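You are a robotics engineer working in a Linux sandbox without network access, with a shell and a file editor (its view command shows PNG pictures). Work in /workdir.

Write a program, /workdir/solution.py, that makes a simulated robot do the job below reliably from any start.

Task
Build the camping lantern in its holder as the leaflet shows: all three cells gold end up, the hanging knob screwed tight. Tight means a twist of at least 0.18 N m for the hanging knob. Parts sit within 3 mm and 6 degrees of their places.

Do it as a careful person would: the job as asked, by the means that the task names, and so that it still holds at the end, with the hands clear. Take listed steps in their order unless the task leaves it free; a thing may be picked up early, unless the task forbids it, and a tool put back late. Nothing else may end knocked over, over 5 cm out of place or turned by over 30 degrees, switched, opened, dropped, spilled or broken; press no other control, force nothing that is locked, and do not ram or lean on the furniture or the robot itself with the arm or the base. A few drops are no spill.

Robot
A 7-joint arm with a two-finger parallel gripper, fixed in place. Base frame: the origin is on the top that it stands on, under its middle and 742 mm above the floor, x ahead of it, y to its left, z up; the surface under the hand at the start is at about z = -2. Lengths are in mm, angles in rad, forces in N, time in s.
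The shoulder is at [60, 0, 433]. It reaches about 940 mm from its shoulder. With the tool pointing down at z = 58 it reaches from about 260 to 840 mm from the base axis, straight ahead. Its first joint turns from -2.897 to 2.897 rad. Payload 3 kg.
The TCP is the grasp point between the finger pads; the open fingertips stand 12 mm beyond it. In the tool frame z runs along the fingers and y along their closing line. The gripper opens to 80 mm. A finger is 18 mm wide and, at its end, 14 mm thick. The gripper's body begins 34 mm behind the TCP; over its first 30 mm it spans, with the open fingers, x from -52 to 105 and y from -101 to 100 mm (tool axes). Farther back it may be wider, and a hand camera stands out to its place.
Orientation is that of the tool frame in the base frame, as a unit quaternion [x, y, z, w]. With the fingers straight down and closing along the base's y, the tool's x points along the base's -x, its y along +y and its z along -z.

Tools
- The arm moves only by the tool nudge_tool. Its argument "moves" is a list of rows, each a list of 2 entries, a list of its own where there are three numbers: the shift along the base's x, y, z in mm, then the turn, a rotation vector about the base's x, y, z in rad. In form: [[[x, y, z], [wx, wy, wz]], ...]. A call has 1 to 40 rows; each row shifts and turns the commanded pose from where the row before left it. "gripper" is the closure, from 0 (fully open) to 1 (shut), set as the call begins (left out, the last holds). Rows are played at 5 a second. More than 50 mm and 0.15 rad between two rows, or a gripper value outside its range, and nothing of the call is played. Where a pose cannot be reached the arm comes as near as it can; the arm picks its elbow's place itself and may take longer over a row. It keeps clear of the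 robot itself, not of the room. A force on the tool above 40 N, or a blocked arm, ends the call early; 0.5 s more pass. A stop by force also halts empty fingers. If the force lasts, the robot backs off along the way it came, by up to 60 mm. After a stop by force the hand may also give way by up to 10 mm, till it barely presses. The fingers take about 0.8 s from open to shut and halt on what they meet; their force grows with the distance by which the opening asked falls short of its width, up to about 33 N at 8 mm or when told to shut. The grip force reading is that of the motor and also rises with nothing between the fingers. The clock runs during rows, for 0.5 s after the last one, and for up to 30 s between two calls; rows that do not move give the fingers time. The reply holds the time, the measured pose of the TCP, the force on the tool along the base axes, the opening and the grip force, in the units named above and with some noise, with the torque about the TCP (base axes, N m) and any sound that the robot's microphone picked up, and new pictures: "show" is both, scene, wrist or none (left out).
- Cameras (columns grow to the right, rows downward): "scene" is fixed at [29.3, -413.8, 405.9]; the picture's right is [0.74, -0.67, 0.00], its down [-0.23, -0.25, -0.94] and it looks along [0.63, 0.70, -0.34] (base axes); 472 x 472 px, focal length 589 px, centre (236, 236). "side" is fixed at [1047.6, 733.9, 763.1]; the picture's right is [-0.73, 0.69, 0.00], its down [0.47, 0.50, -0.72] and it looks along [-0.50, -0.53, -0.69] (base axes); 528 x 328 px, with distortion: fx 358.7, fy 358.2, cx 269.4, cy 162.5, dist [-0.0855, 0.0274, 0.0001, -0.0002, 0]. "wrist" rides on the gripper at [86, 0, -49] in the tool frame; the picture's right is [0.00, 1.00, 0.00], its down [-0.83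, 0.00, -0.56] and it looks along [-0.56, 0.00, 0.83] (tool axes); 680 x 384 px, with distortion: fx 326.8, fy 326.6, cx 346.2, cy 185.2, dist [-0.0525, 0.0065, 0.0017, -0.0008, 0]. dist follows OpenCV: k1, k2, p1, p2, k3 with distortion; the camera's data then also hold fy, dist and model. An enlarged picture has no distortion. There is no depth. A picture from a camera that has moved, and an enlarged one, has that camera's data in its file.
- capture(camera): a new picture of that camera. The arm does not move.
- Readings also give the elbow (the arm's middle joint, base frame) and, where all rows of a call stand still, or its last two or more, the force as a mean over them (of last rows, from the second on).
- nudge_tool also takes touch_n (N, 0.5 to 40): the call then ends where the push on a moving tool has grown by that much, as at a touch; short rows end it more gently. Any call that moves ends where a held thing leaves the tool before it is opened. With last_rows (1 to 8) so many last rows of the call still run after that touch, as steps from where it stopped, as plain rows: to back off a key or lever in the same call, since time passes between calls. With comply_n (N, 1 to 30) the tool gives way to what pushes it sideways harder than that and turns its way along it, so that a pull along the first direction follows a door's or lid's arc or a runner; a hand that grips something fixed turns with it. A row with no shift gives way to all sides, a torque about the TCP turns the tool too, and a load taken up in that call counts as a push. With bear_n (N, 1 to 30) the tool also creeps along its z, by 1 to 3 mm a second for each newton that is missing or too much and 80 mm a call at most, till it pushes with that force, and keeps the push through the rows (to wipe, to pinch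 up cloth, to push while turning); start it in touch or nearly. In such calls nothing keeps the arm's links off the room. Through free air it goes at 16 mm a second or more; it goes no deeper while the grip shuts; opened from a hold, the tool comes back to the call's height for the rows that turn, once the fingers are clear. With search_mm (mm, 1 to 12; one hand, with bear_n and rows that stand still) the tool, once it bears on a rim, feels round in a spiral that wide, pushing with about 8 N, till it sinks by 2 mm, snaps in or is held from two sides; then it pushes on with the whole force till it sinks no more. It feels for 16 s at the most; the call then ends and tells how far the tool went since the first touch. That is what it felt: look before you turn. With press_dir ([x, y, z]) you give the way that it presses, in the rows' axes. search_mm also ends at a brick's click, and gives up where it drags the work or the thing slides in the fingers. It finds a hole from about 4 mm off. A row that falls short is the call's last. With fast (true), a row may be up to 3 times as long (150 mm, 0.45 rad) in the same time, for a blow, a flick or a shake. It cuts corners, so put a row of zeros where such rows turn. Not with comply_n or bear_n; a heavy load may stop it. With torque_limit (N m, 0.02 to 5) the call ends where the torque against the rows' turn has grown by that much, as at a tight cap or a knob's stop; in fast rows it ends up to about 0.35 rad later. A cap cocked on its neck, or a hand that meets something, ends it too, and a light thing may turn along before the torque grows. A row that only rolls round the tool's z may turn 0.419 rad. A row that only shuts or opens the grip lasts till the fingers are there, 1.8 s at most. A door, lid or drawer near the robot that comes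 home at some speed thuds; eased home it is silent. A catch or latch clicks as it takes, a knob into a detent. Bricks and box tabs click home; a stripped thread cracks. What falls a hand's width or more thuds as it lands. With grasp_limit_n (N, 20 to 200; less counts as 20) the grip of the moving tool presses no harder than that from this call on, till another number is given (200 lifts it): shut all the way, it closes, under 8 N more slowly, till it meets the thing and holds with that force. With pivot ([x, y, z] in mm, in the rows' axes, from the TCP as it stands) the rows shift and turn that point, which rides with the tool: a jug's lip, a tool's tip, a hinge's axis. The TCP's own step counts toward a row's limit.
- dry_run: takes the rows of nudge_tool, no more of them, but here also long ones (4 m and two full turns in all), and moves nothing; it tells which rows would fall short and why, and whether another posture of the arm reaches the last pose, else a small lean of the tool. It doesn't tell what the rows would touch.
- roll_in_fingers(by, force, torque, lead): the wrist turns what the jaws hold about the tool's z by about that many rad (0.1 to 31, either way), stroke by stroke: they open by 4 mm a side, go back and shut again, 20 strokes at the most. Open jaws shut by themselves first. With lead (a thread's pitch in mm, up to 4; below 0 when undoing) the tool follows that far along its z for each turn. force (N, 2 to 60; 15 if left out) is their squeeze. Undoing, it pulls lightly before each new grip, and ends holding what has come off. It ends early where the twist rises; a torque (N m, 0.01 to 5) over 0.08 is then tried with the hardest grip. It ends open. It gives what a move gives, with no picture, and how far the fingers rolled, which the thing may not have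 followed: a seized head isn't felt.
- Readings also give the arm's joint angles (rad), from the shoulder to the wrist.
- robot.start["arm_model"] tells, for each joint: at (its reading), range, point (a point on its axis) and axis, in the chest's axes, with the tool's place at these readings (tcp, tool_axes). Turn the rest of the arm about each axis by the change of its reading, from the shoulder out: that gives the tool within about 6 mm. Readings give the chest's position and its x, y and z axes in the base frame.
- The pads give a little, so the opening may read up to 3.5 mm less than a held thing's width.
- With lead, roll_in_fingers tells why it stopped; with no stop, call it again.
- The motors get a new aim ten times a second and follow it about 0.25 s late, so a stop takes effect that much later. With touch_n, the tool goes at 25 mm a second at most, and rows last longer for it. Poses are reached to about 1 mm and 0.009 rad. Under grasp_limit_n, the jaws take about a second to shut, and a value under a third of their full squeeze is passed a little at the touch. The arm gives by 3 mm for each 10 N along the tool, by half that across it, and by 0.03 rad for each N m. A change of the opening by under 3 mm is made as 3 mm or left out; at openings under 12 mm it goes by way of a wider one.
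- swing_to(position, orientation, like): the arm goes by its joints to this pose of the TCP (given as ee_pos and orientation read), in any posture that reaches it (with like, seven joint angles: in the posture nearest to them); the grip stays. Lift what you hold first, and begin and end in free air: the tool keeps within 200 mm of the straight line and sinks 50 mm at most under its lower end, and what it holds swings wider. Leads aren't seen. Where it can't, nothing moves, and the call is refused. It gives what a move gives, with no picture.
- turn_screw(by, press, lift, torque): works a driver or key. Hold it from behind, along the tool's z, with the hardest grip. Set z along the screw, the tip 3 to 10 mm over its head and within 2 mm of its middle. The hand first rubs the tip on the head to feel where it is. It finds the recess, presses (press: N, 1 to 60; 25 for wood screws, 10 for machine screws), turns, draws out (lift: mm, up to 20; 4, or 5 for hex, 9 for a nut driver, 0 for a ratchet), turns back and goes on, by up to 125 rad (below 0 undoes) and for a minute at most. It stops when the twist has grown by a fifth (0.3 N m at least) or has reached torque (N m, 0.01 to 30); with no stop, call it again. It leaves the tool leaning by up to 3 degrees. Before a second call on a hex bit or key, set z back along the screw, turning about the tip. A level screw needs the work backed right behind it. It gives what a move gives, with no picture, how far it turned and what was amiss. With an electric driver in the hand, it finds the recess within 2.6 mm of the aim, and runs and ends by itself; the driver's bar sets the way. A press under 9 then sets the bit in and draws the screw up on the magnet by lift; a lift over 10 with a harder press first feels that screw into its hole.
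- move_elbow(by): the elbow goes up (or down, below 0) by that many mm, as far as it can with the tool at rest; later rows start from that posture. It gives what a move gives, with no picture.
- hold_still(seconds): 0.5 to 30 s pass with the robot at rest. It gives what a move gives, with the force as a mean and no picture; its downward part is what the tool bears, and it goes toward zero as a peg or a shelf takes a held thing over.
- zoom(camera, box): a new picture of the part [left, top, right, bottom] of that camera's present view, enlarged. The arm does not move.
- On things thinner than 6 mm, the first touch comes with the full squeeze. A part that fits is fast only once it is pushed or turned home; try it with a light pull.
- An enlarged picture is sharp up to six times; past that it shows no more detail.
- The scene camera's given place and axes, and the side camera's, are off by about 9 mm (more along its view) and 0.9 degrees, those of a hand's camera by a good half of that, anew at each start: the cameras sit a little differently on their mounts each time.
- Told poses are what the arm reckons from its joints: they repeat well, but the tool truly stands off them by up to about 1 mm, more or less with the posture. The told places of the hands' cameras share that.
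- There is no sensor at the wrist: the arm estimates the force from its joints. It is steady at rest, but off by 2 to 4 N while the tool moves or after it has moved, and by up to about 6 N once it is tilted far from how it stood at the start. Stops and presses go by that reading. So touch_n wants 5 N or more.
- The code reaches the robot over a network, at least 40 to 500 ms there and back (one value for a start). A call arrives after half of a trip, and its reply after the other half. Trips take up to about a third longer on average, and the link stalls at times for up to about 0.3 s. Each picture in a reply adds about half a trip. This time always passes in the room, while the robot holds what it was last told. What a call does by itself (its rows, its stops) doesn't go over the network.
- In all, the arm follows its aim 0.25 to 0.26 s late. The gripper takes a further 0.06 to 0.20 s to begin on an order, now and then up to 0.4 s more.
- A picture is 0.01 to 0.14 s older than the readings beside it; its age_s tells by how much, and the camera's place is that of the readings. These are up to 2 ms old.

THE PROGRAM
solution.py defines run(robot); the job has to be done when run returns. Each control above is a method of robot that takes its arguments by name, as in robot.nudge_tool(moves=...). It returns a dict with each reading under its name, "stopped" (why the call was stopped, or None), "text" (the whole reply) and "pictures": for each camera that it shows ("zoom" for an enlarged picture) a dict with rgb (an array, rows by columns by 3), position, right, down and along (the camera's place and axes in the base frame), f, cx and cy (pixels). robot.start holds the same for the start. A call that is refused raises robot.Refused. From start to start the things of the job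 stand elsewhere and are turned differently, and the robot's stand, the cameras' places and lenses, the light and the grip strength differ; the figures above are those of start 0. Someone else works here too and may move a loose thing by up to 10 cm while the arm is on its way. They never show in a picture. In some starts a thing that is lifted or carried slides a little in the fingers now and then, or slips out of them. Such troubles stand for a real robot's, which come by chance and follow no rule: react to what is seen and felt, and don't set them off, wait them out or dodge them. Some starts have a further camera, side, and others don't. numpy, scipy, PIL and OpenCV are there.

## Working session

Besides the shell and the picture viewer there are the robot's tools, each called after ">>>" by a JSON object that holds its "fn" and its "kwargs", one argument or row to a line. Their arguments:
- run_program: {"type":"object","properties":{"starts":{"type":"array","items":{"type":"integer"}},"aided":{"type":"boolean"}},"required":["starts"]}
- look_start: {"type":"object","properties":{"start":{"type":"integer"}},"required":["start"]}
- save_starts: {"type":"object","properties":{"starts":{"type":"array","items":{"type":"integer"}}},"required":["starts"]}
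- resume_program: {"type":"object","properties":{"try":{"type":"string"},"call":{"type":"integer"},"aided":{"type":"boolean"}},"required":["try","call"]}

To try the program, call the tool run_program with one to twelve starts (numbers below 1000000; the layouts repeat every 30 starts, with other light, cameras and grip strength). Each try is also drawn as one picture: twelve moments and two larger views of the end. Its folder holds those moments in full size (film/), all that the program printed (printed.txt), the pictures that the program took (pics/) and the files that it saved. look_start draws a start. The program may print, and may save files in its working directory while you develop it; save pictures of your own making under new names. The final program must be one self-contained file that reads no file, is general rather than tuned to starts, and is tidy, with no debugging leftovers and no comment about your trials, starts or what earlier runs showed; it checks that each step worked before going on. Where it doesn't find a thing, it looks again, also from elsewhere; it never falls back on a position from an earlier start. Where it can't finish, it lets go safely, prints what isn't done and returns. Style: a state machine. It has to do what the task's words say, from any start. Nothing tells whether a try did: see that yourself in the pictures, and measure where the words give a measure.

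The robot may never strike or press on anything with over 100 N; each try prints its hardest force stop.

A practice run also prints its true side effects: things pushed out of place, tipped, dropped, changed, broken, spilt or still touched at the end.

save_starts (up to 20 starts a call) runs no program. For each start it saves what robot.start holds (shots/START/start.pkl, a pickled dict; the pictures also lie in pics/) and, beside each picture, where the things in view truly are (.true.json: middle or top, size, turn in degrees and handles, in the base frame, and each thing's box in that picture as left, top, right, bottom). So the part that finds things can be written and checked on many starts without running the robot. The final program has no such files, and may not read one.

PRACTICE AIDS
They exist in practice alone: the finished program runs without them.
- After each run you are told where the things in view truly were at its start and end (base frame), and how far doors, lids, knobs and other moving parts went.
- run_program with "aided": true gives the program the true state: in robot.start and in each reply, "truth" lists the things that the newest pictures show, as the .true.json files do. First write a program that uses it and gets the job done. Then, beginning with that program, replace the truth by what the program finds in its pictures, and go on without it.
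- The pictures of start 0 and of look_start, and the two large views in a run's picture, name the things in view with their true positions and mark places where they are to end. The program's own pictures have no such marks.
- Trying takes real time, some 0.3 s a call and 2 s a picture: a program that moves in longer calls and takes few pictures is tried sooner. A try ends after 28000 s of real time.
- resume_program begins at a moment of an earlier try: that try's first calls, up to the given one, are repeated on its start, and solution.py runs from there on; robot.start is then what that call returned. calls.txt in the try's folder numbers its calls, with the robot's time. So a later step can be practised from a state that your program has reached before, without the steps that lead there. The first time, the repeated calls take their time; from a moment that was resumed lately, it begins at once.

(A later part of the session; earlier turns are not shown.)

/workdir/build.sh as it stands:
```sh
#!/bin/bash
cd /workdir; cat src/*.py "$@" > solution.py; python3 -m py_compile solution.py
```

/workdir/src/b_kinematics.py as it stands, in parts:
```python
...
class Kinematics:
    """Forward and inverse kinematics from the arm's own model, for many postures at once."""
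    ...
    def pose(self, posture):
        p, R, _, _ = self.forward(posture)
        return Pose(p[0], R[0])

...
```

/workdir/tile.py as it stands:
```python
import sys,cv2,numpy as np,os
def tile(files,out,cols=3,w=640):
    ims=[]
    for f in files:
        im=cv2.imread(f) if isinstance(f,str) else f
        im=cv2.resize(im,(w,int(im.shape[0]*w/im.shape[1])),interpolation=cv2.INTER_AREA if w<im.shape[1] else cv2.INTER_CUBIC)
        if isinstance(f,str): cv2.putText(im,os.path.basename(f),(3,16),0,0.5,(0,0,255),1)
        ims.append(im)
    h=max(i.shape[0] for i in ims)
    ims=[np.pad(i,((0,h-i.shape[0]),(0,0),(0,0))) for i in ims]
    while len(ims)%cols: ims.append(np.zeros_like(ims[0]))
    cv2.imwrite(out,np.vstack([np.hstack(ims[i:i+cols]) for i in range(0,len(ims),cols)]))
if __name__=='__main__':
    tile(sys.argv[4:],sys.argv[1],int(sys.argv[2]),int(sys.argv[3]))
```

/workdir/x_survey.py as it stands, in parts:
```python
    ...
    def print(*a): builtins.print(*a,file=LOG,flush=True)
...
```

>>> {"fn": "run_program", "kwargs": {
  "starts": [3,11,16,22,26,7,17,19,20,14,6,12],
  "aided": true
}}

```text
start 3: the program ran to its end; ended at 694 s after 322 calls; force stops 0; side effects: none; picture: runs/020_start3/film.png
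truly, at the start (base frame, mm): large cell middle [213.0, 532.0, 25.0], turned -5.0 degrees; large cell middle [123.0, 324.0, 25.0], turned 30.0 degrees; large cell middle [28.0, 431.0, 25.0], turned -59.0 degrees; lamp deck middle [-150.0, 330.0, 45.0], turned 175.0 degrees; diffuser tube middle [243.0, 641.0, 33.0], turned -21.0 degrees; lantern globe middle [3.0, 333.0, 35.0], turned 148.0 degrees; lantern hood middle [-17.0, 705.0, 10.0], turned -160.0 degrees; hanging knob middle [218.0, 796.0, 17.0], turned -14.0 degrees; lantern base middle [74.0, 545.0, 93.0], turned 88.0 degrees; lantern leaflet middle [-198.0, 631.0, 132.0], turned 87.0 degrees
truly, at the end (base frame, mm): large cell middle [64.0, 564.0, 45.0], turned 127.0 degrees; large cell middle [63.0, 527.0, 45.0], turned -81.0 degrees; large cell middle [95.0, 545.0, 45.0], turned -59.0 degrees; lamp deck middle [74.0, 545.0, 99.0], turned -124.0 degrees; diffuser tube middle [75.0, 546.0, 109.0], turned -3.0 degrees; lantern globe middle [75.0, 546.0, 111.0], turned 130.0 degrees; lantern hood middle [74.0, 545.0, 156.0], turned -173.0 degrees; hanging knob middle [74.0, 545.0, 183.0], turned 94.0 degrees; lantern base middle [74.0, 545.0, 93.0], turned 89.0 degrees; lantern leaflet middle [-198.0, 631.0, 132.0], turned 87.0 degrees
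grip: the way up ended early (stopped in row 5: the held thing left the tool; the commanded pose is now the measured one)
carry: the hanging knob does not show in the fingers as it should
set_down: there is no free place for the hanging knob
set_down: there is no free place for the hanging knob
set_down: there is no free place for the hanging knob
The lantern is built.

start 11: the program ran to its end; ended at 626 s after 271 calls; force stops 0; side effects: none; picture: runs/020_start11/film.png
truly, at the start (base frame, mm): large cell middle [571.0, 393.0, 15.0], turned 143.0 degrees; large cell middle [421.0, 129.0, 15.0], turned 55.0 degrees; large cell middle [285.0, 210.0, 15.0], turned 156.0 degrees; lamp deck middle [181.0, 178.0, 36.0], turned -45.0 degrees; diffuser tube middle [354.0, 228.0, 24.0], turned 139.0 degrees; lantern globe middle [702.0, 258.0, 25.0], turned 2.0 degrees; lantern hood middle [677.0, 564.0, 0.0], turned -156.0 degrees; hanging knob middle [417.0, 424.0, 7.0], turned -151.0 degrees; lantern leaflet middle [212.0, 483.0, 123.0], turned 36.0 degrees
truly, at the end (base frame, mm): large cell middle [486.0, 321.0, 35.0], turned -142.0 degrees; large cell middle [459.0, 294.0, 35.0], turned -97.0 degrees; large cell middle [494.0, 285.0, 35.0], turned 13.0 degrees; lamp deck middle [479.0, 300.0, 90.0], turned 178.0 degrees; diffuser tube middle [479.0, 301.0, 100.0], turned 135.0 degrees; lantern globe middle [479.0, 301.0, 101.0], turned 17.0 degrees; lantern hood middle [480.0, 300.0, 146.0], turned 70.0 degrees; hanging knob middle [480.0, 300.0, 173.0], turned 155.0 degrees; lantern base middle [480.0, 300.0, 84.0], turned 45.0 degrees
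The lantern is built.

start 16: the program ran to its end; ended at 432 s after 268 calls; force stops 0; side effects: hl hood is still touched; picture: runs/020_start16/film.png
truly, at the start (base frame, mm): large cell middle [560.0, 241.0, 19.0], turned -57.0 degrees; large cell middle [674.0, 258.0, 19.0], turned 50.0 degrees; large cell middle [651.0, 82.0, 19.0], turned 161.0 degrees; lamp deck middle [893.0, 22.0, 39.0], turned 150.0 degrees; diffuser tube middle [288.0, 149.0, 28.0], turned 155.0 degrees; lantern globe middle [533.0, -5.0, 29.0], turned -105.0 degrees; lantern hood middle [334.0, 23.0, 4.0], turned -167.0 degrees; hanging knob middle [214.0, 234.0, 11.0], turned -74.0 degrees; lantern base middle [495.0, 124.0, 88.0], turned 180.0 degrees
truly, at the end (base frame, mm): large cell middle [513.0, 115.0, 39.0], turned -123.0 degrees; large cell middle [495.0, 145.0, 39.0], turned 177.0 degrees; large cell middle [477.0, 114.0, 39.0], turned 60.0 degrees; lamp deck middle [495.0, 124.0, 93.0], turned 14.0 degrees; diffuser tube middle [496.0, 124.0, 104.0], turned -25.0 degrees; lantern globe middle [496.0, 125.0, 105.0], turned -74.0 degrees; lantern hood middle [334.0, 22.0, 115.0], turned -167.0 degrees; hanging knob middle [214.0, 234.0, 11.0], turned -74.0 degrees; lantern base middle [495.0, 125.0, 88.0], turned 180.0 degrees; lantern leaflet middle [505.0, -200.0, 127.0], turned -172.0 degrees
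carry: it found no way there; nothing moved
carry: it found no way there; nothing moved
set_down: it found no way there; nothing moved
set_down: it found no way there; nothing moved
set_down: it found no way there; nothing moved
set_down: it found no way there; nothing moved
set_down: it found no way there; nothing moved
set_down: it found no way there; nothing moved
set_down: it found no way there; nothing moved
set_down: it found no way there; nothing moved
set_down: it found no way there; nothing moved
set_down: it found no way there; nothing moved
set_down: it found no way there; nothing moved
set_down: it found no way there; nothing moved
set_down: it found no way there; nothing moved
Not done: hood, hanging knob

start 22: the program ran to its end; ended at 701 s after 313 calls; force stops 0; side effects: none; picture: runs/020_start22/film.png
truly, at the start (base frame, mm): large cell middle [296.0, -569.0, 21.0], turned 175.0 degrees; large cell middle [342.0, -761.0, 21.0], turned -164.0 degrees; large cell middle [94.0, -349.0, 21.0], turned -178.0 degrees; lamp deck middle [20.0, -785.0, 41.0], turned -14.0 degrees; diffuser tube middle [357.0, -326.0, 29.0], turned 168.0 degrees; lantern globe middle [163.0, -365.0, 31.0], turned 147.0 degrees; lantern hood middle [159.0, -205.0, 6.0], turned 75.0 degrees; hanging knob middle [240.0, -348.0, 13.0], turned 0.0 degrees; lantern base middle [172.0, -502.0, 89.0], turned 88.0 degrees; lantern leaflet middle [-80.0, -440.0, 128.0], turned 77.0 degrees
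truly, at the end (base frame, mm): large cell middle [194.0, -503.0, 41.0], turned -104.0 degrees; large cell middle [163.0, -484.0, 41.0], turned 180.0 degrees; large cell middle [162.0, -520.0, 41.0], turned 30.0 degrees; lamp deck middle [173.0, -503.0, 95.0], turned 1.0 degrees; diffuser tube middle [173.0, -504.0, 105.0], turned 139.0 degrees; lantern globe middle [173.0, -503.0, 107.0], turned 117.0 degrees; lantern hood middle [172.0, -503.0, 152.0], turned 166.0 degrees; hanging knob middle [173.0, -503.0, 179.0], turned -45.0 degrees; lantern base middle [173.0, -503.0, 89.0], turned 88.0 degrees; lantern leaflet middle [-80.0, -440.0, 128.0], turned 77.0 degrees
grip: the cell is no longer where it was
carry: it found no way there; nothing moved
The lantern is built.

start 26: the program ran to its end; ended at 599 s after 261 calls; force stops 0; side effects: none; picture: runs/020_start26/film.png
truly, at the start (base frame, mm): large cell middle [496.0, 61.0, 21.0], turned -57.0 degrees; large cell middle [413.0, 342.0, 21.0], turned 126.0 degrees; large cell middle [476.0, 319.0, 21.0], turned 1.0 degrees; lamp deck middle [187.0, 138.0, 41.0], turned -133.0 degrees; diffuser tube middle [685.0, 267.0, 29.0], turned 125.0 degrees; lantern globe middle [684.0, 346.0, 31.0], turned -143.0 degrees; lantern hood middle [663.0, 79.0, 6.0], turned 78.0 degrees; hanging knob middle [799.0, 129.0, 13.0], turned 73.0 degrees; lantern base middle [546.0, 222.0, 89.0], turned 6.0 degrees
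truly, at the end (base frame, mm): large cell middle [527.0, 231.0, 41.0], turned 121.0 degrees; large cell middle [548.0, 201.0, 41.0], turned 40.0 degrees; large cell middle [563.0, 234.0, 41.0], turned -35.0 degrees; lamp deck middle [546.0, 223.0, 95.0], turned 75.0 degrees; diffuser tube middle [546.0, 222.0, 105.0], turned 124.0 degrees; lantern globe middle [546.0, 222.0, 107.0], turned -145.0 degrees; lantern hood middle [546.0, 222.0, 152.0], turned 91.0 degrees; hanging knob middle [546.0, 222.0, 179.0], turned 55.0 degrees; lantern base middle [546.0, 222.0, 89.0], turned 4.0 degrees
The lantern is built.

start 7: the program ran to its end; ended at 616 s after 262 calls; force stops 0; side effects: none; picture: runs/020_start7/film.png
truly, at the start (base frame, mm): large cell middle [291.0, 423.0, 21.0], turned 90.0 degrees; large cell middle [-11.0, 305.0, 21.0], turned -92.0 degrees; large cell middle [69.0, 435.0, 21.0], turned 107.0 degrees; lamp deck middle [-108.0, 414.0, 41.0], turned -82.0 degrees; diffuser tube middle [376.0, 629.0, 29.0], turned -158.0 degrees; lantern globe middle [281.0, 619.0, 31.0], turned -162.0 degrees; lantern hood middle [163.0, 667.0, 6.0], turned -170.0 degrees; hanging knob middle [376.0, 539.0, 13.0], turned -164.0 degrees; lantern base middle [198.0, 515.0, 89.0], turned 41.0 degrees
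truly, at the end (base frame, mm): large cell middle [177.0, 511.0, 41.0], turned -128.0 degrees; large cell middle [212.0, 498.0, 41.0], turned 173.0 degrees; large cell middle [206.0, 534.0, 41.0], turned 47.0 degrees; lamp deck middle [198.0, 515.0, 95.0], turned -127.0 degrees; diffuser tube middle [197.0, 516.0, 105.0], turned -143.0 degrees; lantern globe middle [198.0, 515.0, 106.0], turned -162.0 degrees; lantern hood middle [198.0, 515.0, 151.0], turned -166.0 degrees; hanging knob middle [198.0, 515.0, 178.0], turned 177.0 degrees; lantern base middle [198.0, 515.0, 89.0], turned 41.0 degrees
The lantern is built.

start 17: the program ran to its end; ended at 699 s after 263 calls; force stops 0; side effects: none; picture: runs/020_start17/film.png
truly, at the start (base frame, mm): large cell middle [191.0, 440.0, 22.0], turned 72.0 degrees; large cell middle [340.0, 728.0, 22.0], turned -167.0 degrees; large cell middle [191.0, 681.0, 22.0], turned -89.0 degrees; lamp deck middle [237.0, 807.0, 43.0], turned 63.0 degrees; diffuser tube middle [385.0, 562.0, 31.0], turned -50.0 degrees; lantern globe middle [285.0, 388.0, 32.0], turned 166.0 degrees; lantern hood middle [268.0, 261.0, 7.0], turned -53.0 degrees; hanging knob middle [73.0, 438.0, 14.0], turned 104.0 degrees; lantern base middle [244.0, 562.0, 91.0], turned -88.0 degrees; lantern leaflet middle [564.0, 541.0, 130.0], turned -87.0 degrees
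truly, at the end (base frame, mm): large cell middle [255.0, 545.0, 42.0], turned 165.0 degrees; large cell middle [223.0, 561.0, 42.0], turned 108.0 degrees; large cell middle [254.0, 581.0, 42.0], turned 116.0 degrees; lamp deck middle [244.0, 563.0, 97.0], turned -56.0 degrees; diffuser tube middle [245.0, 563.0, 107.0], turned -35.0 degrees; lantern globe middle [245.0, 563.0, 108.0], turned -179.0 degrees; lantern hood middle [244.0, 562.0, 153.0], turned -37.0 degrees; hanging knob middle [244.0, 563.0, 180.0], turned 54.0 degrees; lantern base middle [244.0, 563.0, 91.0], turned -87.0 degrees
The lantern is built.

start 19: the program ran to its end; ended at 656 s after 284 calls; force stops 0; side effects: none; picture: runs/020_start19/film.png
truly, at the start (base frame, mm): large cell middle [379.0, 188.0, 25.0], turned -34.0 degrees; large cell middle [275.0, 285.0, 25.0], turned 168.0 degrees; large cell middle [246.0, 384.0, 25.0], turned 36.0 degrees; lamp deck middle [318.0, 70.0, 45.0], turned -51.0 degrees; diffuser tube middle [695.0, 356.0, 33.0], turned -19.0 degrees; lantern globe middle [476.0, 466.0, 35.0], turned -24.0 degrees; lantern hood middle [622.0, 148.0, 10.0], turned -134.0 degrees; hanging knob middle [465.0, 150.0, 17.0], turned -172.0 degrees; lantern base middle [441.0, 283.0, 93.0], turned 2.0 degrees; lantern leaflet middle [450.0, 621.0, 132.0], turned 0.0 degrees
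truly, at the end (base frame, mm): large cell middle [459.0, 294.0, 45.0], turned 44.0 degrees; large cell middle [442.0, 262.0, 45.0], turned 18.0 degrees; large cell middle [422.0, 293.0, 45.0], turned 130.0 degrees; lamp deck middle [441.0, 283.0, 99.0], turned 85.0 degrees; diffuser tube middle [441.0, 283.0, 109.0], turned -17.0 degrees; lantern globe middle [441.0, 283.0, 111.0], turned -37.0 degrees; lantern hood middle [440.0, 283.0, 156.0], turned -102.0 degrees; hanging knob middle [441.0, 283.0, 183.0], turned 174.0 degrees; lantern base middle [441.0, 283.0, 93.0], turned 2.0 degrees
carry: it found no way there; nothing moved
set_down: it found no way there; nothing moved
The lantern is built.

start 20: the program ran to its end; ended at 277 s after 197 calls; force stops 0; side effects: none; picture: runs/020_start20/film.png
truly, at the start (base frame, mm): large cell middle [384.0, 236.0, 23.0], turned -59.0 degrees; large cell middle [748.0, 362.0, 23.0], turned -63.0 degrees; large cell middle [728.0, 201.0, 23.0], turned -123.0 degrees; lamp deck middle [564.0, 374.0, 43.0], turned 25.0 degrees; diffuser tube middle [335.0, 48.0, 31.0], turned -144.0 degrees; lantern globe middle [412.0, 109.0, 33.0], turned -66.0 degrees; lantern hood middle [660.0, 111.0, 8.0], turned -171.0 degrees; hanging knob middle [241.0, 140.0, 15.0], turned 113.0 degrees
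truly, at the end (base frame, mm): large cell middle [594.0, 250.0, 43.0], turned -44.0 degrees; large cell middle [576.0, 217.0, 43.0], turned -114.0 degrees; large cell middle [752.0, 186.0, 11.0], turned -122.0 degrees; lamp deck middle [564.0, 374.0, 43.0], turned 25.0 degrees; diffuser tube middle [335.0, 48.0, 31.0], turned -144.0 degrees; lantern globe middle [412.0, 109.0, 33.0], turned -66.0 degrees; lantern hood middle [660.0, 111.0, 8.0], turned -171.0 degrees; hanging knob middle [241.0, 140.0, 15.0], turned 113.0 degrees; lantern base middle [594.0, 228.0, 91.0], turned -179.0 degrees; lantern leaflet middle [608.0, -95.0, 131.0], turned -175.0 degrees
grip: the way up ended early (stopped in row 5: the held thing left the tool; the commanded pose is now the measured one)
inspect: the hand cannot get at the cell
inspect: the hand cannot get at the cell
inspect: the hand cannot get at the cell
inspect: the hand cannot get at the cell
inspect: the hand cannot get at the cell
inspect: the hand cannot get at the cell
inspect: the hand cannot get at the cell
inspect: the hand cannot get at the cell
inspect: the hand cannot get at the cell
inspect: the hand cannot get at the cell
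inspect: the hand cannot get at the cell
Not done: cell, lamp deck, diffuser tube, globe, hood, hanging knob

start 14: the program ran to its end; ended at 781 s after 470 calls; force stops 0; side effects: none; picture: runs/020_start14/film.png
truly, at the start (base frame, mm): large cell middle [415.0, 598.0, 23.0], turned 61.0 degrees; large cell middle [539.0, 685.0, 23.0], turned 164.0 degrees; large cell middle [496.0, 444.0, 23.0], turned 177.0 degrees; lamp deck middle [590.0, 574.0, 43.0], turned -3.0 degrees; diffuser tube middle [363.0, 687.0, 31.0], turned -32.0 degrees; lantern globe middle [153.0, 435.0, 33.0], turned -159.0 degrees; lantern hood middle [217.0, 296.0, 8.0], turned -23.0 degrees; hanging knob middle [62.0, 528.0, 15.0], turned 29.0 degrees; lantern leaflet middle [600.0, 277.0, 130.0], turned -148.0 degrees
truly, at the end (base frame, mm): large cell middle [332.0, 475.0, 45.0], turned 18.0 degrees; large cell middle [190.0, 578.0, 10.0], turned -121.0 degrees; large cell middle [326.0, 510.0, 47.0], turned -173.0 degrees; lamp deck middle [590.0, 574.0, 43.0], turned -3.0 degrees; diffuser tube middle [363.0, 687.0, 31.0], turned -32.0 degrees; lantern globe middle [153.0, 435.0, 33.0], turned -159.0 degrees; lantern hood middle [217.0, 296.0, 8.0], turned -23.0 degrees; hanging knob middle [62.0, 528.0, 15.0], turned 29.0 degrees; lantern base middle [335.0, 491.0, 95.0], turned -141.0 degrees
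grip: the hand met something beside the cell
insert: the cell did not go home
Not done: cell, lamp deck, diffuser tube, globe, hood, hanging knob

start 6: the program ran to its end; ended at 666 s after 268 calls; force stops 0; side effects: none; picture: runs/020_start6/film.png
truly, at the start (base frame, mm): large cell middle [601.0, 166.0, 21.0], turned -54.0 degrees; large cell middle [250.0, -1.0, 21.0], turned 79.0 degrees; large cell middle [369.0, 245.0, 21.0], turned 131.0 degrees; lamp deck middle [546.0, 69.0, 41.0], turned 7.0 degrees; diffuser tube middle [397.0, 334.0, 30.0], turned 7.0 degrees; lantern globe middle [630.0, 363.0, 31.0], turned -48.0 degrees; lantern hood middle [681.0, 481.0, 6.0], turned 53.0 degrees; hanging knob middle [537.0, 425.0, 13.0], turned 136.0 degrees; lantern leaflet middle [236.0, 453.0, 129.0], turned 52.0 degrees; lantern base middle [484.0, 291.0, 90.0], turned 50.0 degrees
truly, at the end (base frame, mm): large cell middle [464.0, 284.0, 41.0], turned 109.0 degrees; large cell middle [487.0, 312.0, 41.0], turned 125.0 degrees; large cell middle [501.0, 278.0, 41.0], turned 168.0 degrees; lamp deck middle [483.0, 291.0, 95.0], turned 38.0 degrees; diffuser tube middle [483.0, 292.0, 106.0], turned 0.0 degrees; lantern globe middle [483.0, 291.0, 107.0], turned -47.0 degrees; lantern hood middle [484.0, 291.0, 152.0], turned 83.0 degrees; hanging knob middle [484.0, 291.0, 179.0], turned 103.0 degrees; lantern base middle [484.0, 291.0, 90.0], turned 51.0 degrees; lantern leaflet middle [236.0, 453.0, 129.0], turned 52.0 degrees
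The lantern is built.

start 12: the program ran to its end; ended at 602 s after 268 calls; force stops 0; side effects: none; picture: runs/020_start12/film.png
truly, at the start (base frame, mm): large cell middle [442.0, 27.0, 17.0], turned -162.0 degrees; large cell middle [394.0, 274.0, 17.0], turned -31.0 degrees; large cell middle [417.0, 127.0, 17.0], turned -21.0 degrees; lamp deck middle [318.0, 274.0, 37.0], turned 91.0 degrees; diffuser tube middle [811.0, -68.0, 25.0], turned 112.0 degrees; lantern globe middle [683.0, 245.0, 27.0], turned -92.0 degrees; lantern hood middle [866.0, 141.0, 2.0], turned -34.0 degrees; hanging knob middle [815.0, 20.0, 9.0], turned -29.0 degrees; lantern base middle [570.0, 130.0, 85.0], turned -4.0 degrees
truly, at the end (base frame, mm): large cell middle [553.0, 143.0, 37.0], turned 32.0 degrees; large cell middle [568.0, 109.0, 37.0], turned -81.0 degrees; large cell middle [589.0, 139.0, 37.0], turned 73.0 degrees; lamp deck middle [570.0, 130.0, 91.0], turned 59.0 degrees; diffuser tube middle [570.0, 130.0, 101.0], turned 126.0 degrees; lantern globe middle [570.0, 130.0, 102.0], turned -108.0 degrees; lantern hood middle [569.0, 130.0, 147.0], turned 85.0 degrees; hanging knob middle [570.0, 130.0, 174.0], turned -49.0 degrees; lantern base middle [570.0, 130.0, 85.0], turned -5.0 degrees; lantern leaflet middle [666.0, 422.0, 124.0], turned -7.0 degrees
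The lantern is built.
```

```bash
cd /workdir; cat /tmp/p1.txt /tmp/p2.txt | cut -c1-10,68-; grep -h REFUSED runs/020_start*/log.txt | cut -c1-200 | head -14; grep -v '^   #' runs/020_start14/log.txt | sed -n '20,140p' | cut -c1-150
```

```text
 0 n8 b 223.0] deck 5.6
 1 n8 b 16 4.6]
 2 n8 b 843.6] deck 5.2
 3 n8 b 892.4*] deck 8.6 knob 5.2
 4 n8 b 232.6] hood 5.2
 5 n8 b-244.3]
 6 n8 b 34 3.5] hood 4.7
 7 n8 b 752.8*]
 8 n8 b 603.8]
 9 n8 b 76  -] cell 4.6
10 n8 b 343.6] cell 2.1*
12 n8 b 142.4] hood 5.6
13 n8 b 322.6] cell 4.3
15 n8 b 722.6*]
16 n8 b 163.4] deck 5.0
17 n8 b 72  -] deck 5.1
18 n8 b 725.2]
19 n8 b 374.3]
21 n8 b 202.6]
22 n8 b-77 3.6] cell 7.4
23 n8 b 595.0] deck 4.5
24 n8 b 714.6*] cell 4.3
25 n8 b 16 2.7]
26 n8 b 25 2.5]
27 n8 b 21 4.2]
28 n8 b 413.2]
29 n8 b 80 2.4]
   #168 swing_to REFUSED it found no way there; nothing moved [-0.06  0.32  0.81  2.62  2.46 -0.37 -0.19] [ 0.06  0.22  0.54  2.6   1.64 -0.06 -0.21]
   #242 swing_to REFUSED it found no way there; nothing moved [-0.19  0.27 -0.04  2.88 -1.34 -0.01  0.85] [-0.73 -0.08  0.46  2.66 -2.35 -0.27  1.54]
   #244 swing_to REFUSED it found no way there; nothing moved [-0.19  0.27 -0.04  2.88 -1.34 -0.01  0.85] [-0.73 -0.08  0.46  2.66 -2.35 -0.27  1.54]
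   #246 swing_to REFUSED it found no way there; nothing moved [-0.19  0.27 -0.04  2.88 -1.34 -0.01  0.85] [-0.73 -0.08  0.46  2.66 -2.35 -0.27  1.54]
   #248 swing_to REFUSED it found no way there; nothing moved [-0.19  0.27 -0.04  2.88 -1.34 -0.01  0.85] [-0.73 -0.08  0.46  2.66 -2.35 -0.27  1.54]
   #250 swing_to REFUSED it found no way there; nothing moved [-0.19  0.27 -0.04  2.88 -1.34 -0.01  0.85] [-0.73 -0.08  0.46  2.66 -2.35 -0.27  1.54]
   #252 swing_to REFUSED it found no way there; nothing moved [-0.19  0.27 -0.04  2.88 -1.34 -0.01  0.85] [-0.73 -0.08  0.46  2.66 -2.35 -0.27  1.54]
   #254 swing_to REFUSED it found no way there; nothing moved [-0.19  0.27 -0.04  2.88 -1.34 -0.01  0.85] [-0.73 -0.08  0.46  2.66 -2.35 -0.27  1.54]
   #256 swing_to REFUSED it found no way there; nothing moved [-0.19  0.27 -0.04  2.88 -1.34 -0.01  0.85] [-0.73 -0.08  0.46  2.66 -2.35 -0.27  1.54]
   #258 swing_to REFUSED it found no way there; nothing moved [-0.19  0.27 -0.04  2.88 -1.34 -0.01  0.85] [-0.73 -0.08  0.46  2.66 -2.35 -0.27  1.54]
   #260 swing_to REFUSED it found no way there; nothing moved [-0.19  0.27 -0.04  2.88 -1.34 -0.01  0.85] [-0.73 -0.08  0.46  2.66 -2.35 -0.27  1.54]
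   #262 swing_to REFUSED it found no way there; nothing moved [-0.19  0.27 -0.04  2.88 -1.34 -0.01  0.85] [-0.73 -0.08  0.46  2.66 -2.35 -0.27  1.54]
   #264 swing_to REFUSED it found no way there; nothing moved [-0.19  0.27 -0.04  2.88 -1.34 -0.01  0.85] [-0.73 -0.08  0.46  2.66 -2.35 -0.27  1.54]
   #266 swing_to REFUSED it found no way there; nothing moved [-0.19  0.27 -0.04  2.88 -1.34 -0.01  0.85] [-0.73 -0.08  0.46  2.66 -2.35 -0.27  1.54]
STATE survey
  route [110] 67.59
  see 36 cell [496.98 443.92  -2.1 ] d(fwd,left,up) [-0.19 -0.56  0.8 ] tilt [0. 0.] m0.79 w0.25 s1.00
FOUND cell [496.98 443.92  -2.9 ] 0.0
  see 37 cell [415.52 598.14  -2.89] d(fwd,left,up) [-0.54 -0.2   0.01] tilt [0. 0.] m0.66 w0.09 s1.00
FOUND cell [415.52 598.14  -2.9 ] 0.0
  see 38 cell [539.33 685.74  -3.24] d(fwd,left,up) [ 0.17 -0.18 -0.34] tilt [0. 0.] m0.87 w0.79 s0.60
FOUND cell [539.33 685.74  -2.9 ] 0.0
  see 39 lamp deck [590.08 574.    -2.14] d(fwd,left,up) [ 0.58 -0.84  0.76] tilt [0. 0.] m0.99 w0.98 s1.00
FOUND lamp deck [590.08 574.    -2.9 ] 0.0
  see 40 diffuser tube [363.57 686.75  -2.7 ] d(fwd,left,up) [0.78 0.37 0.2 ] tilt [0. 0.] m1.00 w1.00 s1.00
FOUND diffuser tube [363.57 686.75  -2.9 ] 0.0
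  see 41 globe [154.04 435.09  -2.8 ] d(fwd,left,up) [-0.72  0.21  0.1 ] tilt [0. 0.] m0.82 w0.69 s1.00
FOUND globe [154.04 435.09  -2.9 ] 0.0
  see 42 hood [218.14 295.66  -3.06] d(fwd,left,up) [-0.79 -0.1  -0.15] tilt [0. 0.] m0.99 w0.98 s1.00
FOUND hood [218.14 295.66  -2.9 ] 0.0
  see 43 hanging knob [ 63.24 527.13  -2.92] d(fwd,left,up) [-0.25 -0.57 -0.02] tilt [0. 0.] m0.89 w0.82 s1.00
FOUND hanging knob [ 63.24 527.13  -2.9 ] 0.0
STATE choose
CHOOSE cell [(1.9, 0), (1.1, 0), (6.3, 0)] 2.94 0
STATE inspect
  route [110] 67.59
STATE grip
GRIP cell [415.27 597.71  -2.9 ] [2.36 0.7 ] 1.08 [ 0.81  0.85  0.11  1.59  0.88  0.84 -2.12]
  route [137] 25.96
  see 51 cell [414.65 599.64  -2.96] d(fwd,left,up) [ 1.81 -0.92 -0.06] tilt [0. 0.] m0.83 w0.67 s1.00
  hold steady 0.97
  see 55 cell [415.41 600.01  -2.61] d(fwd,left,up) [-0.54 -1.13  0.48] tilt [ 0.   -0.12] m0.97 w0.96 s0.55
STATE carry
FIT cell 3.03 0 [ 0.99  0.41  0.    2.35  2.05  0.44 -2.6 ]
  route [2968, 1107, 293, 268] 25.83
  hold steady 0.99
  see 60 cell [332.63 435.44 110.3 ] d(fwd,left,up) [0.08 0.07 0.01] tilt [ 0.11 -0.25] m0.99 w0.96 s0.55
STATE insert
  hold steady 0.90
  hold slid 0.89
  see 62 cell [330.03 473.    65.2 ] d(fwd,left,up) [-0.05 -0.02 -0.01] tilt [ 0.11 -0.27] m0.90 w0.73 s0.55
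  DOWN cell [-0.39  0.15  4.07]
STATE release
STATE verify
  see 67 cell [330.46 475.01  17.04] d(fwd,left,up) [ 1.44  0.32 -0.05] tilt [0. 0.] m0.64 w0.00 s1.00
VERIFY cell -0.05
STATE choose
CHOOSE cell [(2.0, 0), (3.9, 0)] 3.16 0
STATE inspect
  route [112] 54.72
STATE grip
GRIP cell [496.74 443.53  -2.9 ] [-1.57  0.7 ] 1.84 [ 0.66  1.02  0.38  1.27 -0.69  1.58 -3.49]
  route [114] 49.51
  see 77 cell [495.93 442.51  -2.8 ] d(fwd,left,up) [ 1.01 -0.81  0.11] tilt [0. 0.] m0.93 w0.80 s1.00
  hold steady 0.99
  see 81 cell [495.73 442.79  -2.3 ] d(fwd,left,up) [-0.66 -0.26  0.61] tilt [-0.08 -0.07] m0.99 w0.97 s0.55
STATE carry
FIT cell 3.03 0 [ 1.15  0.95  0.12  1.32 -0.42  1.53 -3.49]
  route [574, 272, 251, 252] 42.13
  hold steady 1.00
  see 86 cell [317.3  547.3  111.19] d(fwd,left,up) [-0.02 -0.02  0.02] tilt [-0.12  0.08] m1.00 w1.00 s0.55
STATE insert
  hold steady 1.00
  see 88 cell [325.25 509.85  65.56] d(fwd,left,up) [-0.05 -0.02 -0.01] tilt [-0.11  0.11] m1.00 w1.00 s0.55
  DOWN cell [ 0.17 -0.17 32.93]
  SEARCH cell [-0.5  -1.18  4.23]
STATE release
STATE verify
  see 94 cell [324.28 508.51  17.29] d(fwd,left,up) [ 0.84 -0.42  0.19] tilt [0. 0.] m0.46 w0.00 s1.00
VERIFY cell 0.19
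STATE choose
CHOOSE cell [(4.3, 0)] 1.95 0
STATE inspect
  route [110] 53.1
STATE grip
GRIP cell [539.06 685.05  -2.9 ] [0.52 0.7 ] 3.63 [ 1.07  1.12 -0.19  1.23 -0.73  0.23  1.19]
  route [110] 73.76
  see 106 cell [540.32 685.32  -2.99] d(fwd,left,up) [ 1.23 -0.4  -0.09] tilt [0. 0.] m0.94 w0.80 s1.00
TROUBLE the hand met something beside the cell
STATE recover
STATE survey
  route [110] 73.6
  see 116 cell [539.4  684.97  -1.33] d(fwd,left,up) [-0.36 -0.15  1.57] tilt [0. 0.] m1.00 w1.00 s1.00
FOUND cell [539.4  684.97  -2.9 ] 0.0
STATE choose
CHOOSE cell [(3.7, 0)] 1.96 0
STATE inspect
  route [110] 127.31
STATE grip
GRIP cell [539.19 685.01  -2.9 ] [0.52 0.7 ] 3.61 [ 1.07  1.12 -0.19  1.23 -0.73  0.23  1.19]
  route [110] 73.76
  see 126 cell [540.19 685.29  -2.85] d(fwd,left,up) [ 1.01 -0.25  0.05] tilt [0. 0.] m0.94 w0.81 s1.00
  hold steady 0.94
  see 130 cell [540.33 684.61  -2.55] d(fwd,left,up) [-0.26 -0.76  0.46] tilt [ 0.08 -0.12] m0.94 w1.00 s0.60
STATE carry
FIT cell 2.3 0 [ 0.81  0.9   0.04  1.42  0.39  1.42 -2.64]
  route [201, 161] 43.83
  hold steady 0.97
  see 138 cell [397.02 503.45 110.78] d(fwd,left,up) [0.11 0.   0.02] tilt [-0.09 -0.19] m0.97 w0.89 s0.59
STATE insert
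  hold steady 0.95
  see 140 cell [358.32 496.2   65.49] d(fwd,left,up) [-0.03  0.02 -0.02] tilt [-0.17 -0.21] m0.95 w0.91 s0.60
  DOWN cell [ 0.2  -0.13 42.17]
  SEARCH cell [ 0.62  2.5  40.41]
  hold steady 0.70
  hold slid 0.76
  see 145 cell [362.23 498.76  62.43] d(fwd,left,up) [-2.35 -0.27  2.04] tilt [-0.33  0.06] m0.70 w0.39 s0.51
  DOWN cell [ 3.01  0.68 42.3 ]
  SEARCH cell [ 1.22  2.37 41.11]
  hold steady 0.75
  hold slid 0.78
  see 150 cell [359.16 498.45  62.53] d(fwd,left,up) [0.33 0.01 1.31] tilt [ 0.24 -0.18] m0.75 w0.55 s0.49
  DOWN cell [ 0.64  1.37 42.12]
  SEARCH cell [-4.39 -0.25 20.39]
  hold steady 0.11
  hold slid 0.43
  hold slid 0.43
  see 155 cell [357.05 497.38  44.77] d(fwd,left,up) [-3.09  0.14  1.39] tilt [ 6.78 -0.32] m0.43 w0.00 s0.48
TROUBLE the cell did not go home
STATE recover
STATE set_down
  hold steady 0.78
  hold slid 0.99
  see 157 cell [400.61 503.9  115.73] d(fwd,left,up) [-2.01  0.31  1.14] tilt [ 6.72 -0.25] m0.99 w0.96 s0.49
SETDOWN cell [175.68 586.08  16.38] 3.8
```

View /workdir/runs/020_start14/film.png

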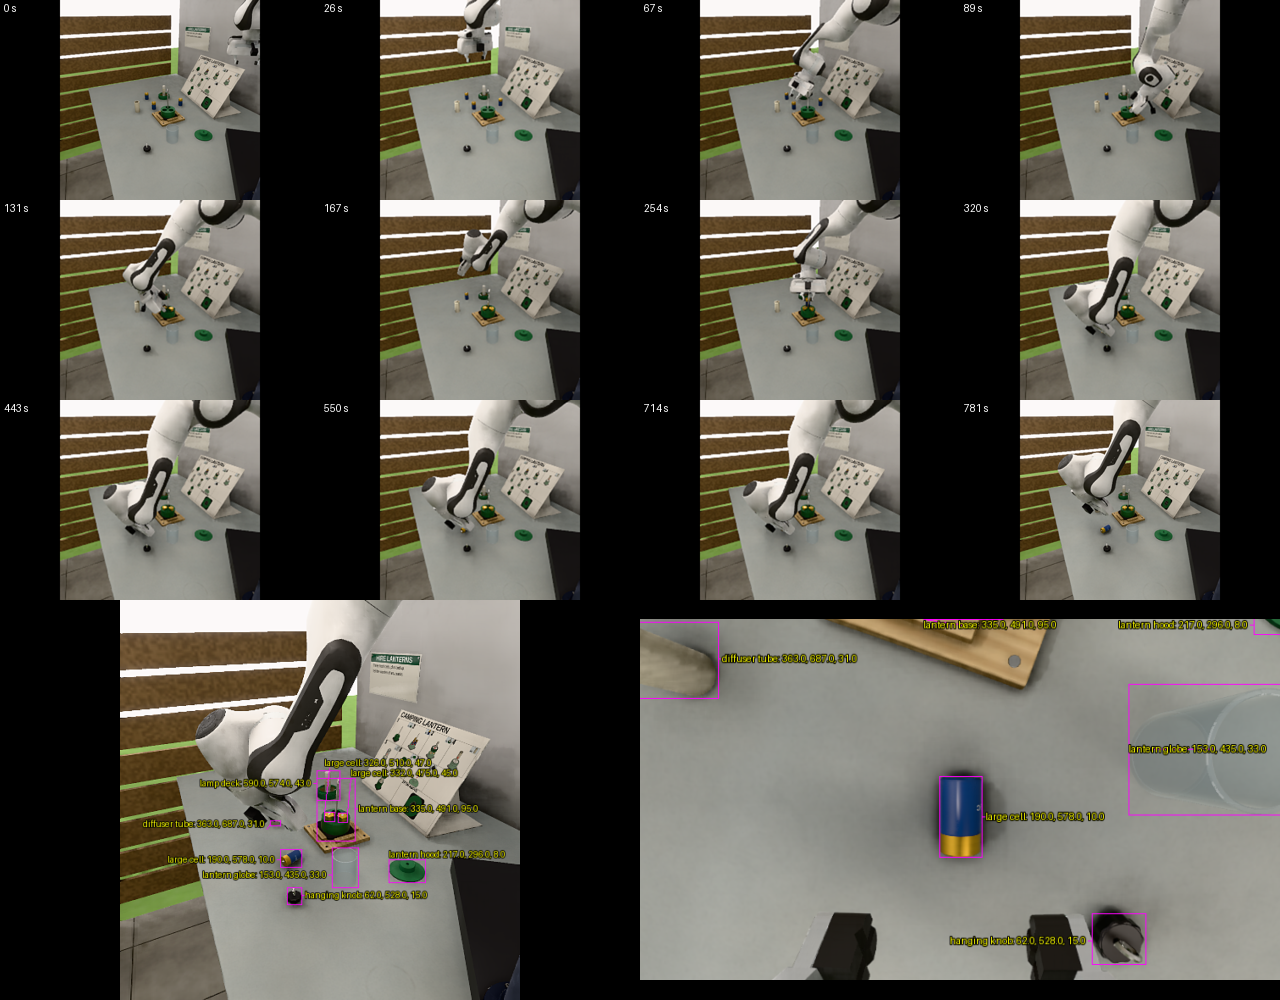

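```bash
cd /workdir && sed -n '/#82 /,/#112 /p' runs/020_start14/log.txt | cut -c1-200; sed -n '/SETDOWN/,$p' runs/020_start14/log.txt | grep -v '^   #' | head -24 | cut -c1-150; ls runs/020_start14/pics | sed -n '40,80p' | grep png | tr '\n' ' '; python3 tile.py /tmp/o.jpg 3 420 runs/020_start14/m{067,086,088,094,138,140}.jpg
```

```text
   #82 nudge 7  t116 [496.8 448.6 153.5] F [-0.3  1.2 -2.2] g 25.5  
STATE carry
FIT cell 3.03 0 [ 1.15  0.95  0.12  1.32 -0.42  1.53 -3.49]
  route [574, 272, 251, 252] 42.13
   #83 swing 0  t118 [496.9 448.5 236.8] F [-1.2  1.  -1.4] g 25.5 dq0.01 
   #84 swing 0  t119 [316.6 553.  237.3] F [ 1.4  1.2 -1.2] g 25.5 dq0.03 
   #85 swing 0  t120 [316.5 553.1 156.9] F [ 0.1  0.9 -0.3] g 25.5 dq0.04 
  hold steady 1.00
  see 86 cell [317.3  547.3  111.19] d(fwd,left,up) [-0.02 -0.02  0.02] tilt [-0.12  0.08] m1.00 w1.00 s0.55
STATE insert
   #87 nudge 13 {'touch_n': 8} t124 [324.9 515.  110.9] F [ 0.   2.2 -1.5] g 25.5  
  hold steady 1.00
  see 88 cell [325.25 509.85  65.56] d(fwd,left,up) [-0.05 -0.02 -0.01] tilt [-0.11  0.11] m1.00 w1.00 s0.55
   #89 nudge 3 {'touch_n': 7} t125 [324.8 514.8 102.1] F [-0.3  1.6 -1.7] g 25.5  
   #90 nudge 18 {'touch_n': 6} t126 [324.5 514.6  95.8] F [-0.8  1.5  0.2] g 25.5  stopped in row 5: touch
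  DOWN cell [ 0.17 -0.17 32.93]
   #91 nudge 3 {'bear_n': 8, 'search_mm': 3, 'press_dir': [0, 0, -1]} t131 [323.3 513.5  67.1] F [-0.1  0.1  0.6] g 25.1  the tool went since the first touch: [-1.1, -1.4, -28.3] | stopped in row 3: i
  SEARCH cell [-0.5  -1.18  4.23]
STATE release
   #92 nudge 2 {'gripper': 0.58125} t132 [323.3 513.6  67.1] F [-0.2  0.1  0.1] g 33.1  
   #93 nudge 4  t133 [323.6 513.7 122.4] F [ 0.1 -0.5 -0.6] g 33.1  
STATE verify
  see 94 cell [324.28 508.51  17.29] d(fwd,left,up) [ 0.84 -0.42  0.19] tilt [0. 0.] m0.46 w0.00 s1.00
VERIFY cell 0.19
   #95 nudge 3  t135 [316.  551.8 155.8] F [ 0.2  2.1 -1.3] g 33.1  
STATE choose
CHOOSE cell [(4.3, 0)] 1.95 0
STATE inspect
   #96 nudge 2 {'gripper': 0.0} t139 [316.1 552.2 156.6] F [ 0.9  2.4 -0.4] g 80.2  
  route [110] 53.1
   #97 swing 0  t141 [406.6 625.8 194.3] F [1.  1.1 0.8] g 80.2 dq0.06 
   #98 swing 0  t143 [509.2 655.  313. ] F [0.7 0.8 1.3] g 80.2 dq0.01 
STATE grip
GRIP cell [539.06 685.05  -2.9 ] [0.52 0.7 ] 3.63 [ 1.07  1.12 -0.19  1.23 -0.73  0.23  1.19]
   #100 nudge 2 {'gripper': 0.40625} t145 [508.9 655.  312.5] F [0.6 0.8 1.3] g 47.9  
  route [110] 73.76
   #101 swing 0  t147 [521.6 664.5 275.3] F [1.5 0.8 2.9] g 47.9 dq0.04 
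   #102 swing 0  t149 [529.7 672.8 236.2] F [0.  1.2 3.7] g 47.9 dq0.02 
   #103 swing 0  t152 [534.4 678.5 195.7] F [1.9 0.6 3.4] g 47.9 dq0.01 
   #104 swing 0  t154 [533.8 682.5 153.6] F [1.9 1.5 2.3] g 47.9 dq0.01 
   #105 nudge 15 {'touch_n': 10} t157 [534.3 682.1  82.7] F [0.7 0.  3.1] g 47.9  the forearm leant on something, up to 4 N
  see 106 cell [540.32 685.32  -2.99] d(fwd,left,up) [ 1.23 -0.4  -0.09] tilt [0. 0.] m0.94 w0.80 s1.00
   #107 nudge 3 {'touch_n': 8} t159 [535.1 682.5  69.4] F [0.  0.2 3.4] g 47.9  
   #108 nudge 7 {'touch_n': 8} t161 [536.  682.5  44.3] F [1.3 0.3 2.3] g 47.9  the forearm leant on something, up to 17 N | stops so far: 1 | stopped in row 7: the arm was blocked (forearm on somethi
TROUBLE the hand met something beside the cell
STATE recover
   #109 nudge 7  t163 [534.7 682.  153.7] F [1.3 0.5 0.6] g 47.9  stops so far: 1
STATE survey
   #110 nudge 2 {'gripper': 0.0} t164 [534.8 682.1 153.8] F [1.3 0.5 0.7] g 80.2  stops so far: 1
  route [110] 73.6
   #111 swing 0  t167 [546.7 673.4 213.7] F [0.  0.2 1.2] g 80.2 dq0.02 stops so far: 1
   #112 swing 0  t169 [547.  663.9 275.1] F [1.2 2.6 2.3] g 80.2 dq0.02 stops so far: 1
SETDOWN cell [175.68 586.08  16.38] 3.8
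  route [1937, 1566, 549, 250] 42.73
  hold steady 1.00
  see 162 cell [211.97 566.1  119.36] d(fwd,left,up) [-0.03 -0.02  0.12] tilt [57.3  -0.21] m1.00 w1.00 s0.49
STATE choose
CHOOSE cell [(1.6, 0)] 2.04 0
STATE inspect
  route [110] 59.15
STATE grip
GRIP cell [218.11 575.91  10.1 ] [ 2.62 -0.5 ] 1.3 [ 1.54  0.77 -0.07  1.75 -0.52  0.91 -0.76]
  route [110] 59.29
  see 173 cell [218.2  577.3    9.11] d(fwd,left,up) [ 0.61 -1.25 -0.99] tilt [57.29  0.51] m0.82 w0.50 s1.00
  hold steady 0.72
  hold slid 0.65
  see 177 cell [218.45 577.2    9.82] d(fwd,left,up) [-0.38 -0.34  0.23] tilt [57.3   0.02] m0.72 w0.45 s0.56
STATE carry
FIT cell inf 0 None
STATE set_down
  hold steady 0.99
  see 179 cell [218.6  575.5  120.14] d(fwd,left,up) [-0.05  0.04  0.11] tilt [57.3   0.02] m0.99 w0.96 s0.56
SETDOWN cell [172.4  588.49  16.76] 0.75
  route [110] 55.0
  hold steady 0.99
  see 181 cell [211.69 565.93 119.95] d(fwd,left,up) [ 0. -0.  0.] tilt [57.3   0.02] m0.99 w0.96 s0.56
048_zoom.png 049_zoom.png 050_zoom.png 054_zoom.png 061_zoom.png 065_zoom.png 072_zoom.png 074_zoom.png 081_zoom.png 087_zoom.png 094_zoom.png 098_zoom.png 104_zoom.png 107_zoom.png 114_zoom.png 120_zoom.png 129_zoom.png 139_zoom.png 140_zoom.png 144_zoom.png 152_zoom.png 
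```

View /tmp/o.jpg

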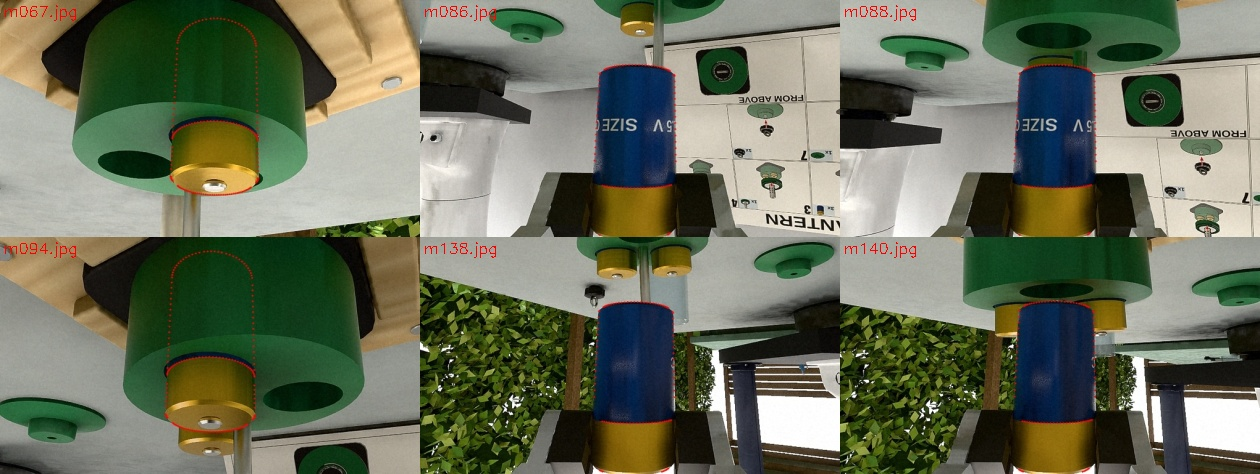

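```bash
cd /workdir; grep REFUSED runs/020_start*/log.txt | sed 's/#.*moved//' | uniq | cut -c1-200; grep -c 'leant' runs/01[25]_*/log.txt runs/020*/log.txt | grep -v ':0'; cat > dev_x.py <<'EOF'


def run(robot):
    S=pickle.loads(MODEL); K=Kinematics(S)
    def go(q,like=True):
        q=np.array(q,float); P=K.pose(q); k=dict(like=q.tolist()) if like else {}
        try: r=robot.swing_to(position=P.p.tolist(),orientation=Rotation.from_matrix(P.R).as_quat().tolist(),**k)
        except robot.Refused as e: print(q,P.p,'X'); return False
        print(q,P.p,np.array(r['joint angles'])); return True
    a=np.array(robot.start['joint angles']); b=np.array([-0.73,-0.08,0.46,2.66,-2.35,-0.27,1.54])
    print(a,[K.pose(q).p for q in np.linspace(a,b,5)])
    go(a); go(b)
    for t in (.1,.3,.6,1): go(a+t*(b-a))
    go(a)
    go(a+[0,-.2,0,-.2,0,0,0]); go(a+[0,-.2,0,-.2,.7,.2,0]); go(a+[0,-.2,0,-.2,1.3,.5,0])
EOF
python3 - <<'EOF'
import pickle
S=pickle.load(open('/workdir/shots/16/start.pkl','rb'))
open('/workdir/dev_x.py','a').write('\nMODEL=%r\n'%pickle.dumps({k:S[k] for k in('arm_model','chest position','chest axes')}))
EOF
./build.sh dev.py dev_x.py
```

```text
runs/020_start16/log.txt:    [-0.06  0.32  0.81  2.62  2.46 -0.37 -0.19] [ 0.06  0.22  0.54  2.6   1.64 -0.06 -0.21]
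runs/020_start16/log.txt:    [-0.19  0.27 -0.04  2.88 -1.34 -0.01  0.85] [-0.73 -0.08  0.46  2.66 -2.35 -0.27  1.54]
runs/020_start19/log.txt:    [-0.07 -0.13  0.69  2.61  1.88 -0.12  1.07] [ 0.29 -0.06  0.34  2.54  0.93  0.27  1.13]
runs/020_start19/log.txt:    [-0.07 -0.13  0.69  2.61  1.88 -0.12  1.07] [ 0.5  -0.12  0.34  2.69  0.94  0.17  0.81]
runs/020_start22/log.txt:    [-0.47  0.27 -0.3   2.87  1.43  0.08  1.47] [ 0.09 -0.2  -0.85  2.73  2.11 -0.29  1.12]
runs/020_start14/log.txt:4
```

>>> {"fn": "resume_program", "kwargs": {
  "try": "020_start16",
  "call": 241
}}

```text
start 16: the program ran to its end; ended at 423 s after 10 calls; force stops 0; side effects: hl hood is still touched; picture: runs/021_start16/film.png
truly, at the start (base frame, mm): large cell middle [560.0, 241.0, 19.0], turned -57.0 degrees; large cell middle [674.0, 258.0, 19.0], turned 50.0 degrees; large cell middle [651.0, 82.0, 19.0], turned 161.0 degrees; lamp deck middle [893.0, 22.0, 39.0], turned 150.0 degrees; diffuser tube middle [288.0, 149.0, 28.0], turned 155.0 degrees; lantern globe middle [533.0, -5.0, 29.0], turned -105.0 degrees; lantern hood middle [334.0, 23.0, 4.0], turned -167.0 degrees; hanging knob middle [214.0, 234.0, 11.0], turned -74.0 degrees; lantern base middle [495.0, 124.0, 88.0], turned 180.0 degrees
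truly, at the end (base frame, mm): large cell middle [513.0, 115.0, 39.0], turned -123.0 degrees; large cell middle [495.0, 145.0, 39.0], turned 177.0 degrees; large cell middle [477.0, 114.0, 39.0], turned 60.0 degrees; lamp deck middle [495.0, 124.0, 93.0], turned 14.0 degrees; diffuser tube middle [496.0, 124.0, 104.0], turned -24.0 degrees; lantern globe middle [496.0, 124.0, 105.0], turned -75.0 degrees; lantern hood middle [417.0, -1.0, 255.0], turned -146.0 degrees; hanging knob middle [214.0, 234.0, 11.0], turned -74.0 degrees; lantern leaflet middle [505.0, -200.0, 127.0], turned -172.0 degrees; lantern base middle [495.0, 125.0, 88.0], turned 180.0 degrees
[-0.22  0.26 -0.01  2.88 -1.35  0.    0.86] [array([335.29,  23.54, 125.64]), array([374.02,  33.03, 164.14]), array([398.45,  32.56, 202.59]), array([410.39,  21.46, 236.84]), array([412.95,  -0.91, 265.85])]
[-0.22  0.26 -0.01  2.88 -1.35  0.    0.86] [335.29  23.54 125.64] [-0.22  0.26 -0.01  2.88 -1.35  0.    0.86]
[-0.73 -0.08  0.46  2.66 -2.35 -0.27  1.54] [412.95  -0.91 265.85] X
[-0.27  0.23  0.04  2.86 -1.45 -0.03  0.93] [352.53  28.49 140.67] [-0.25  0.22  0.02  2.87 -1.41 -0.03  0.89]
[-0.37  0.16  0.13  2.81 -1.65 -0.08  1.06] [380.02  33.75 172.  ] [-0.36  0.16  0.12  2.83 -1.59 -0.08  1.  ]
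[-0.53  0.06  0.27  2.75 -1.95 -0.16  1.27] [404.57  29.43 216.93] [-0.41  0.04  0.14  2.79 -1.8  -0.16  1.11]
[-0.73 -0.08  0.46  2.66 -2.35 -0.27  1.54] [412.95  -0.91 265.85] [-0.71 -0.08  0.43  2.66 -2.35 -0.27  1.53]
[-0.22  0.26 -0.01  2.88 -1.35  0.    0.86] [335.29  23.54 125.64] X
[-0.22  0.06 -0.01  2.68 -1.35  0.    0.86] [493.78 -12.63 238.36] X
[-0.22  0.06 -0.01  2.68 -0.65  0.2   0.86] [500.63 -74.28 232.6 ] X
[-0.22  0.06 -0.01  2.68 -0.05  0.5   0.86] [443.63 -90.28 206.9 ] X
```

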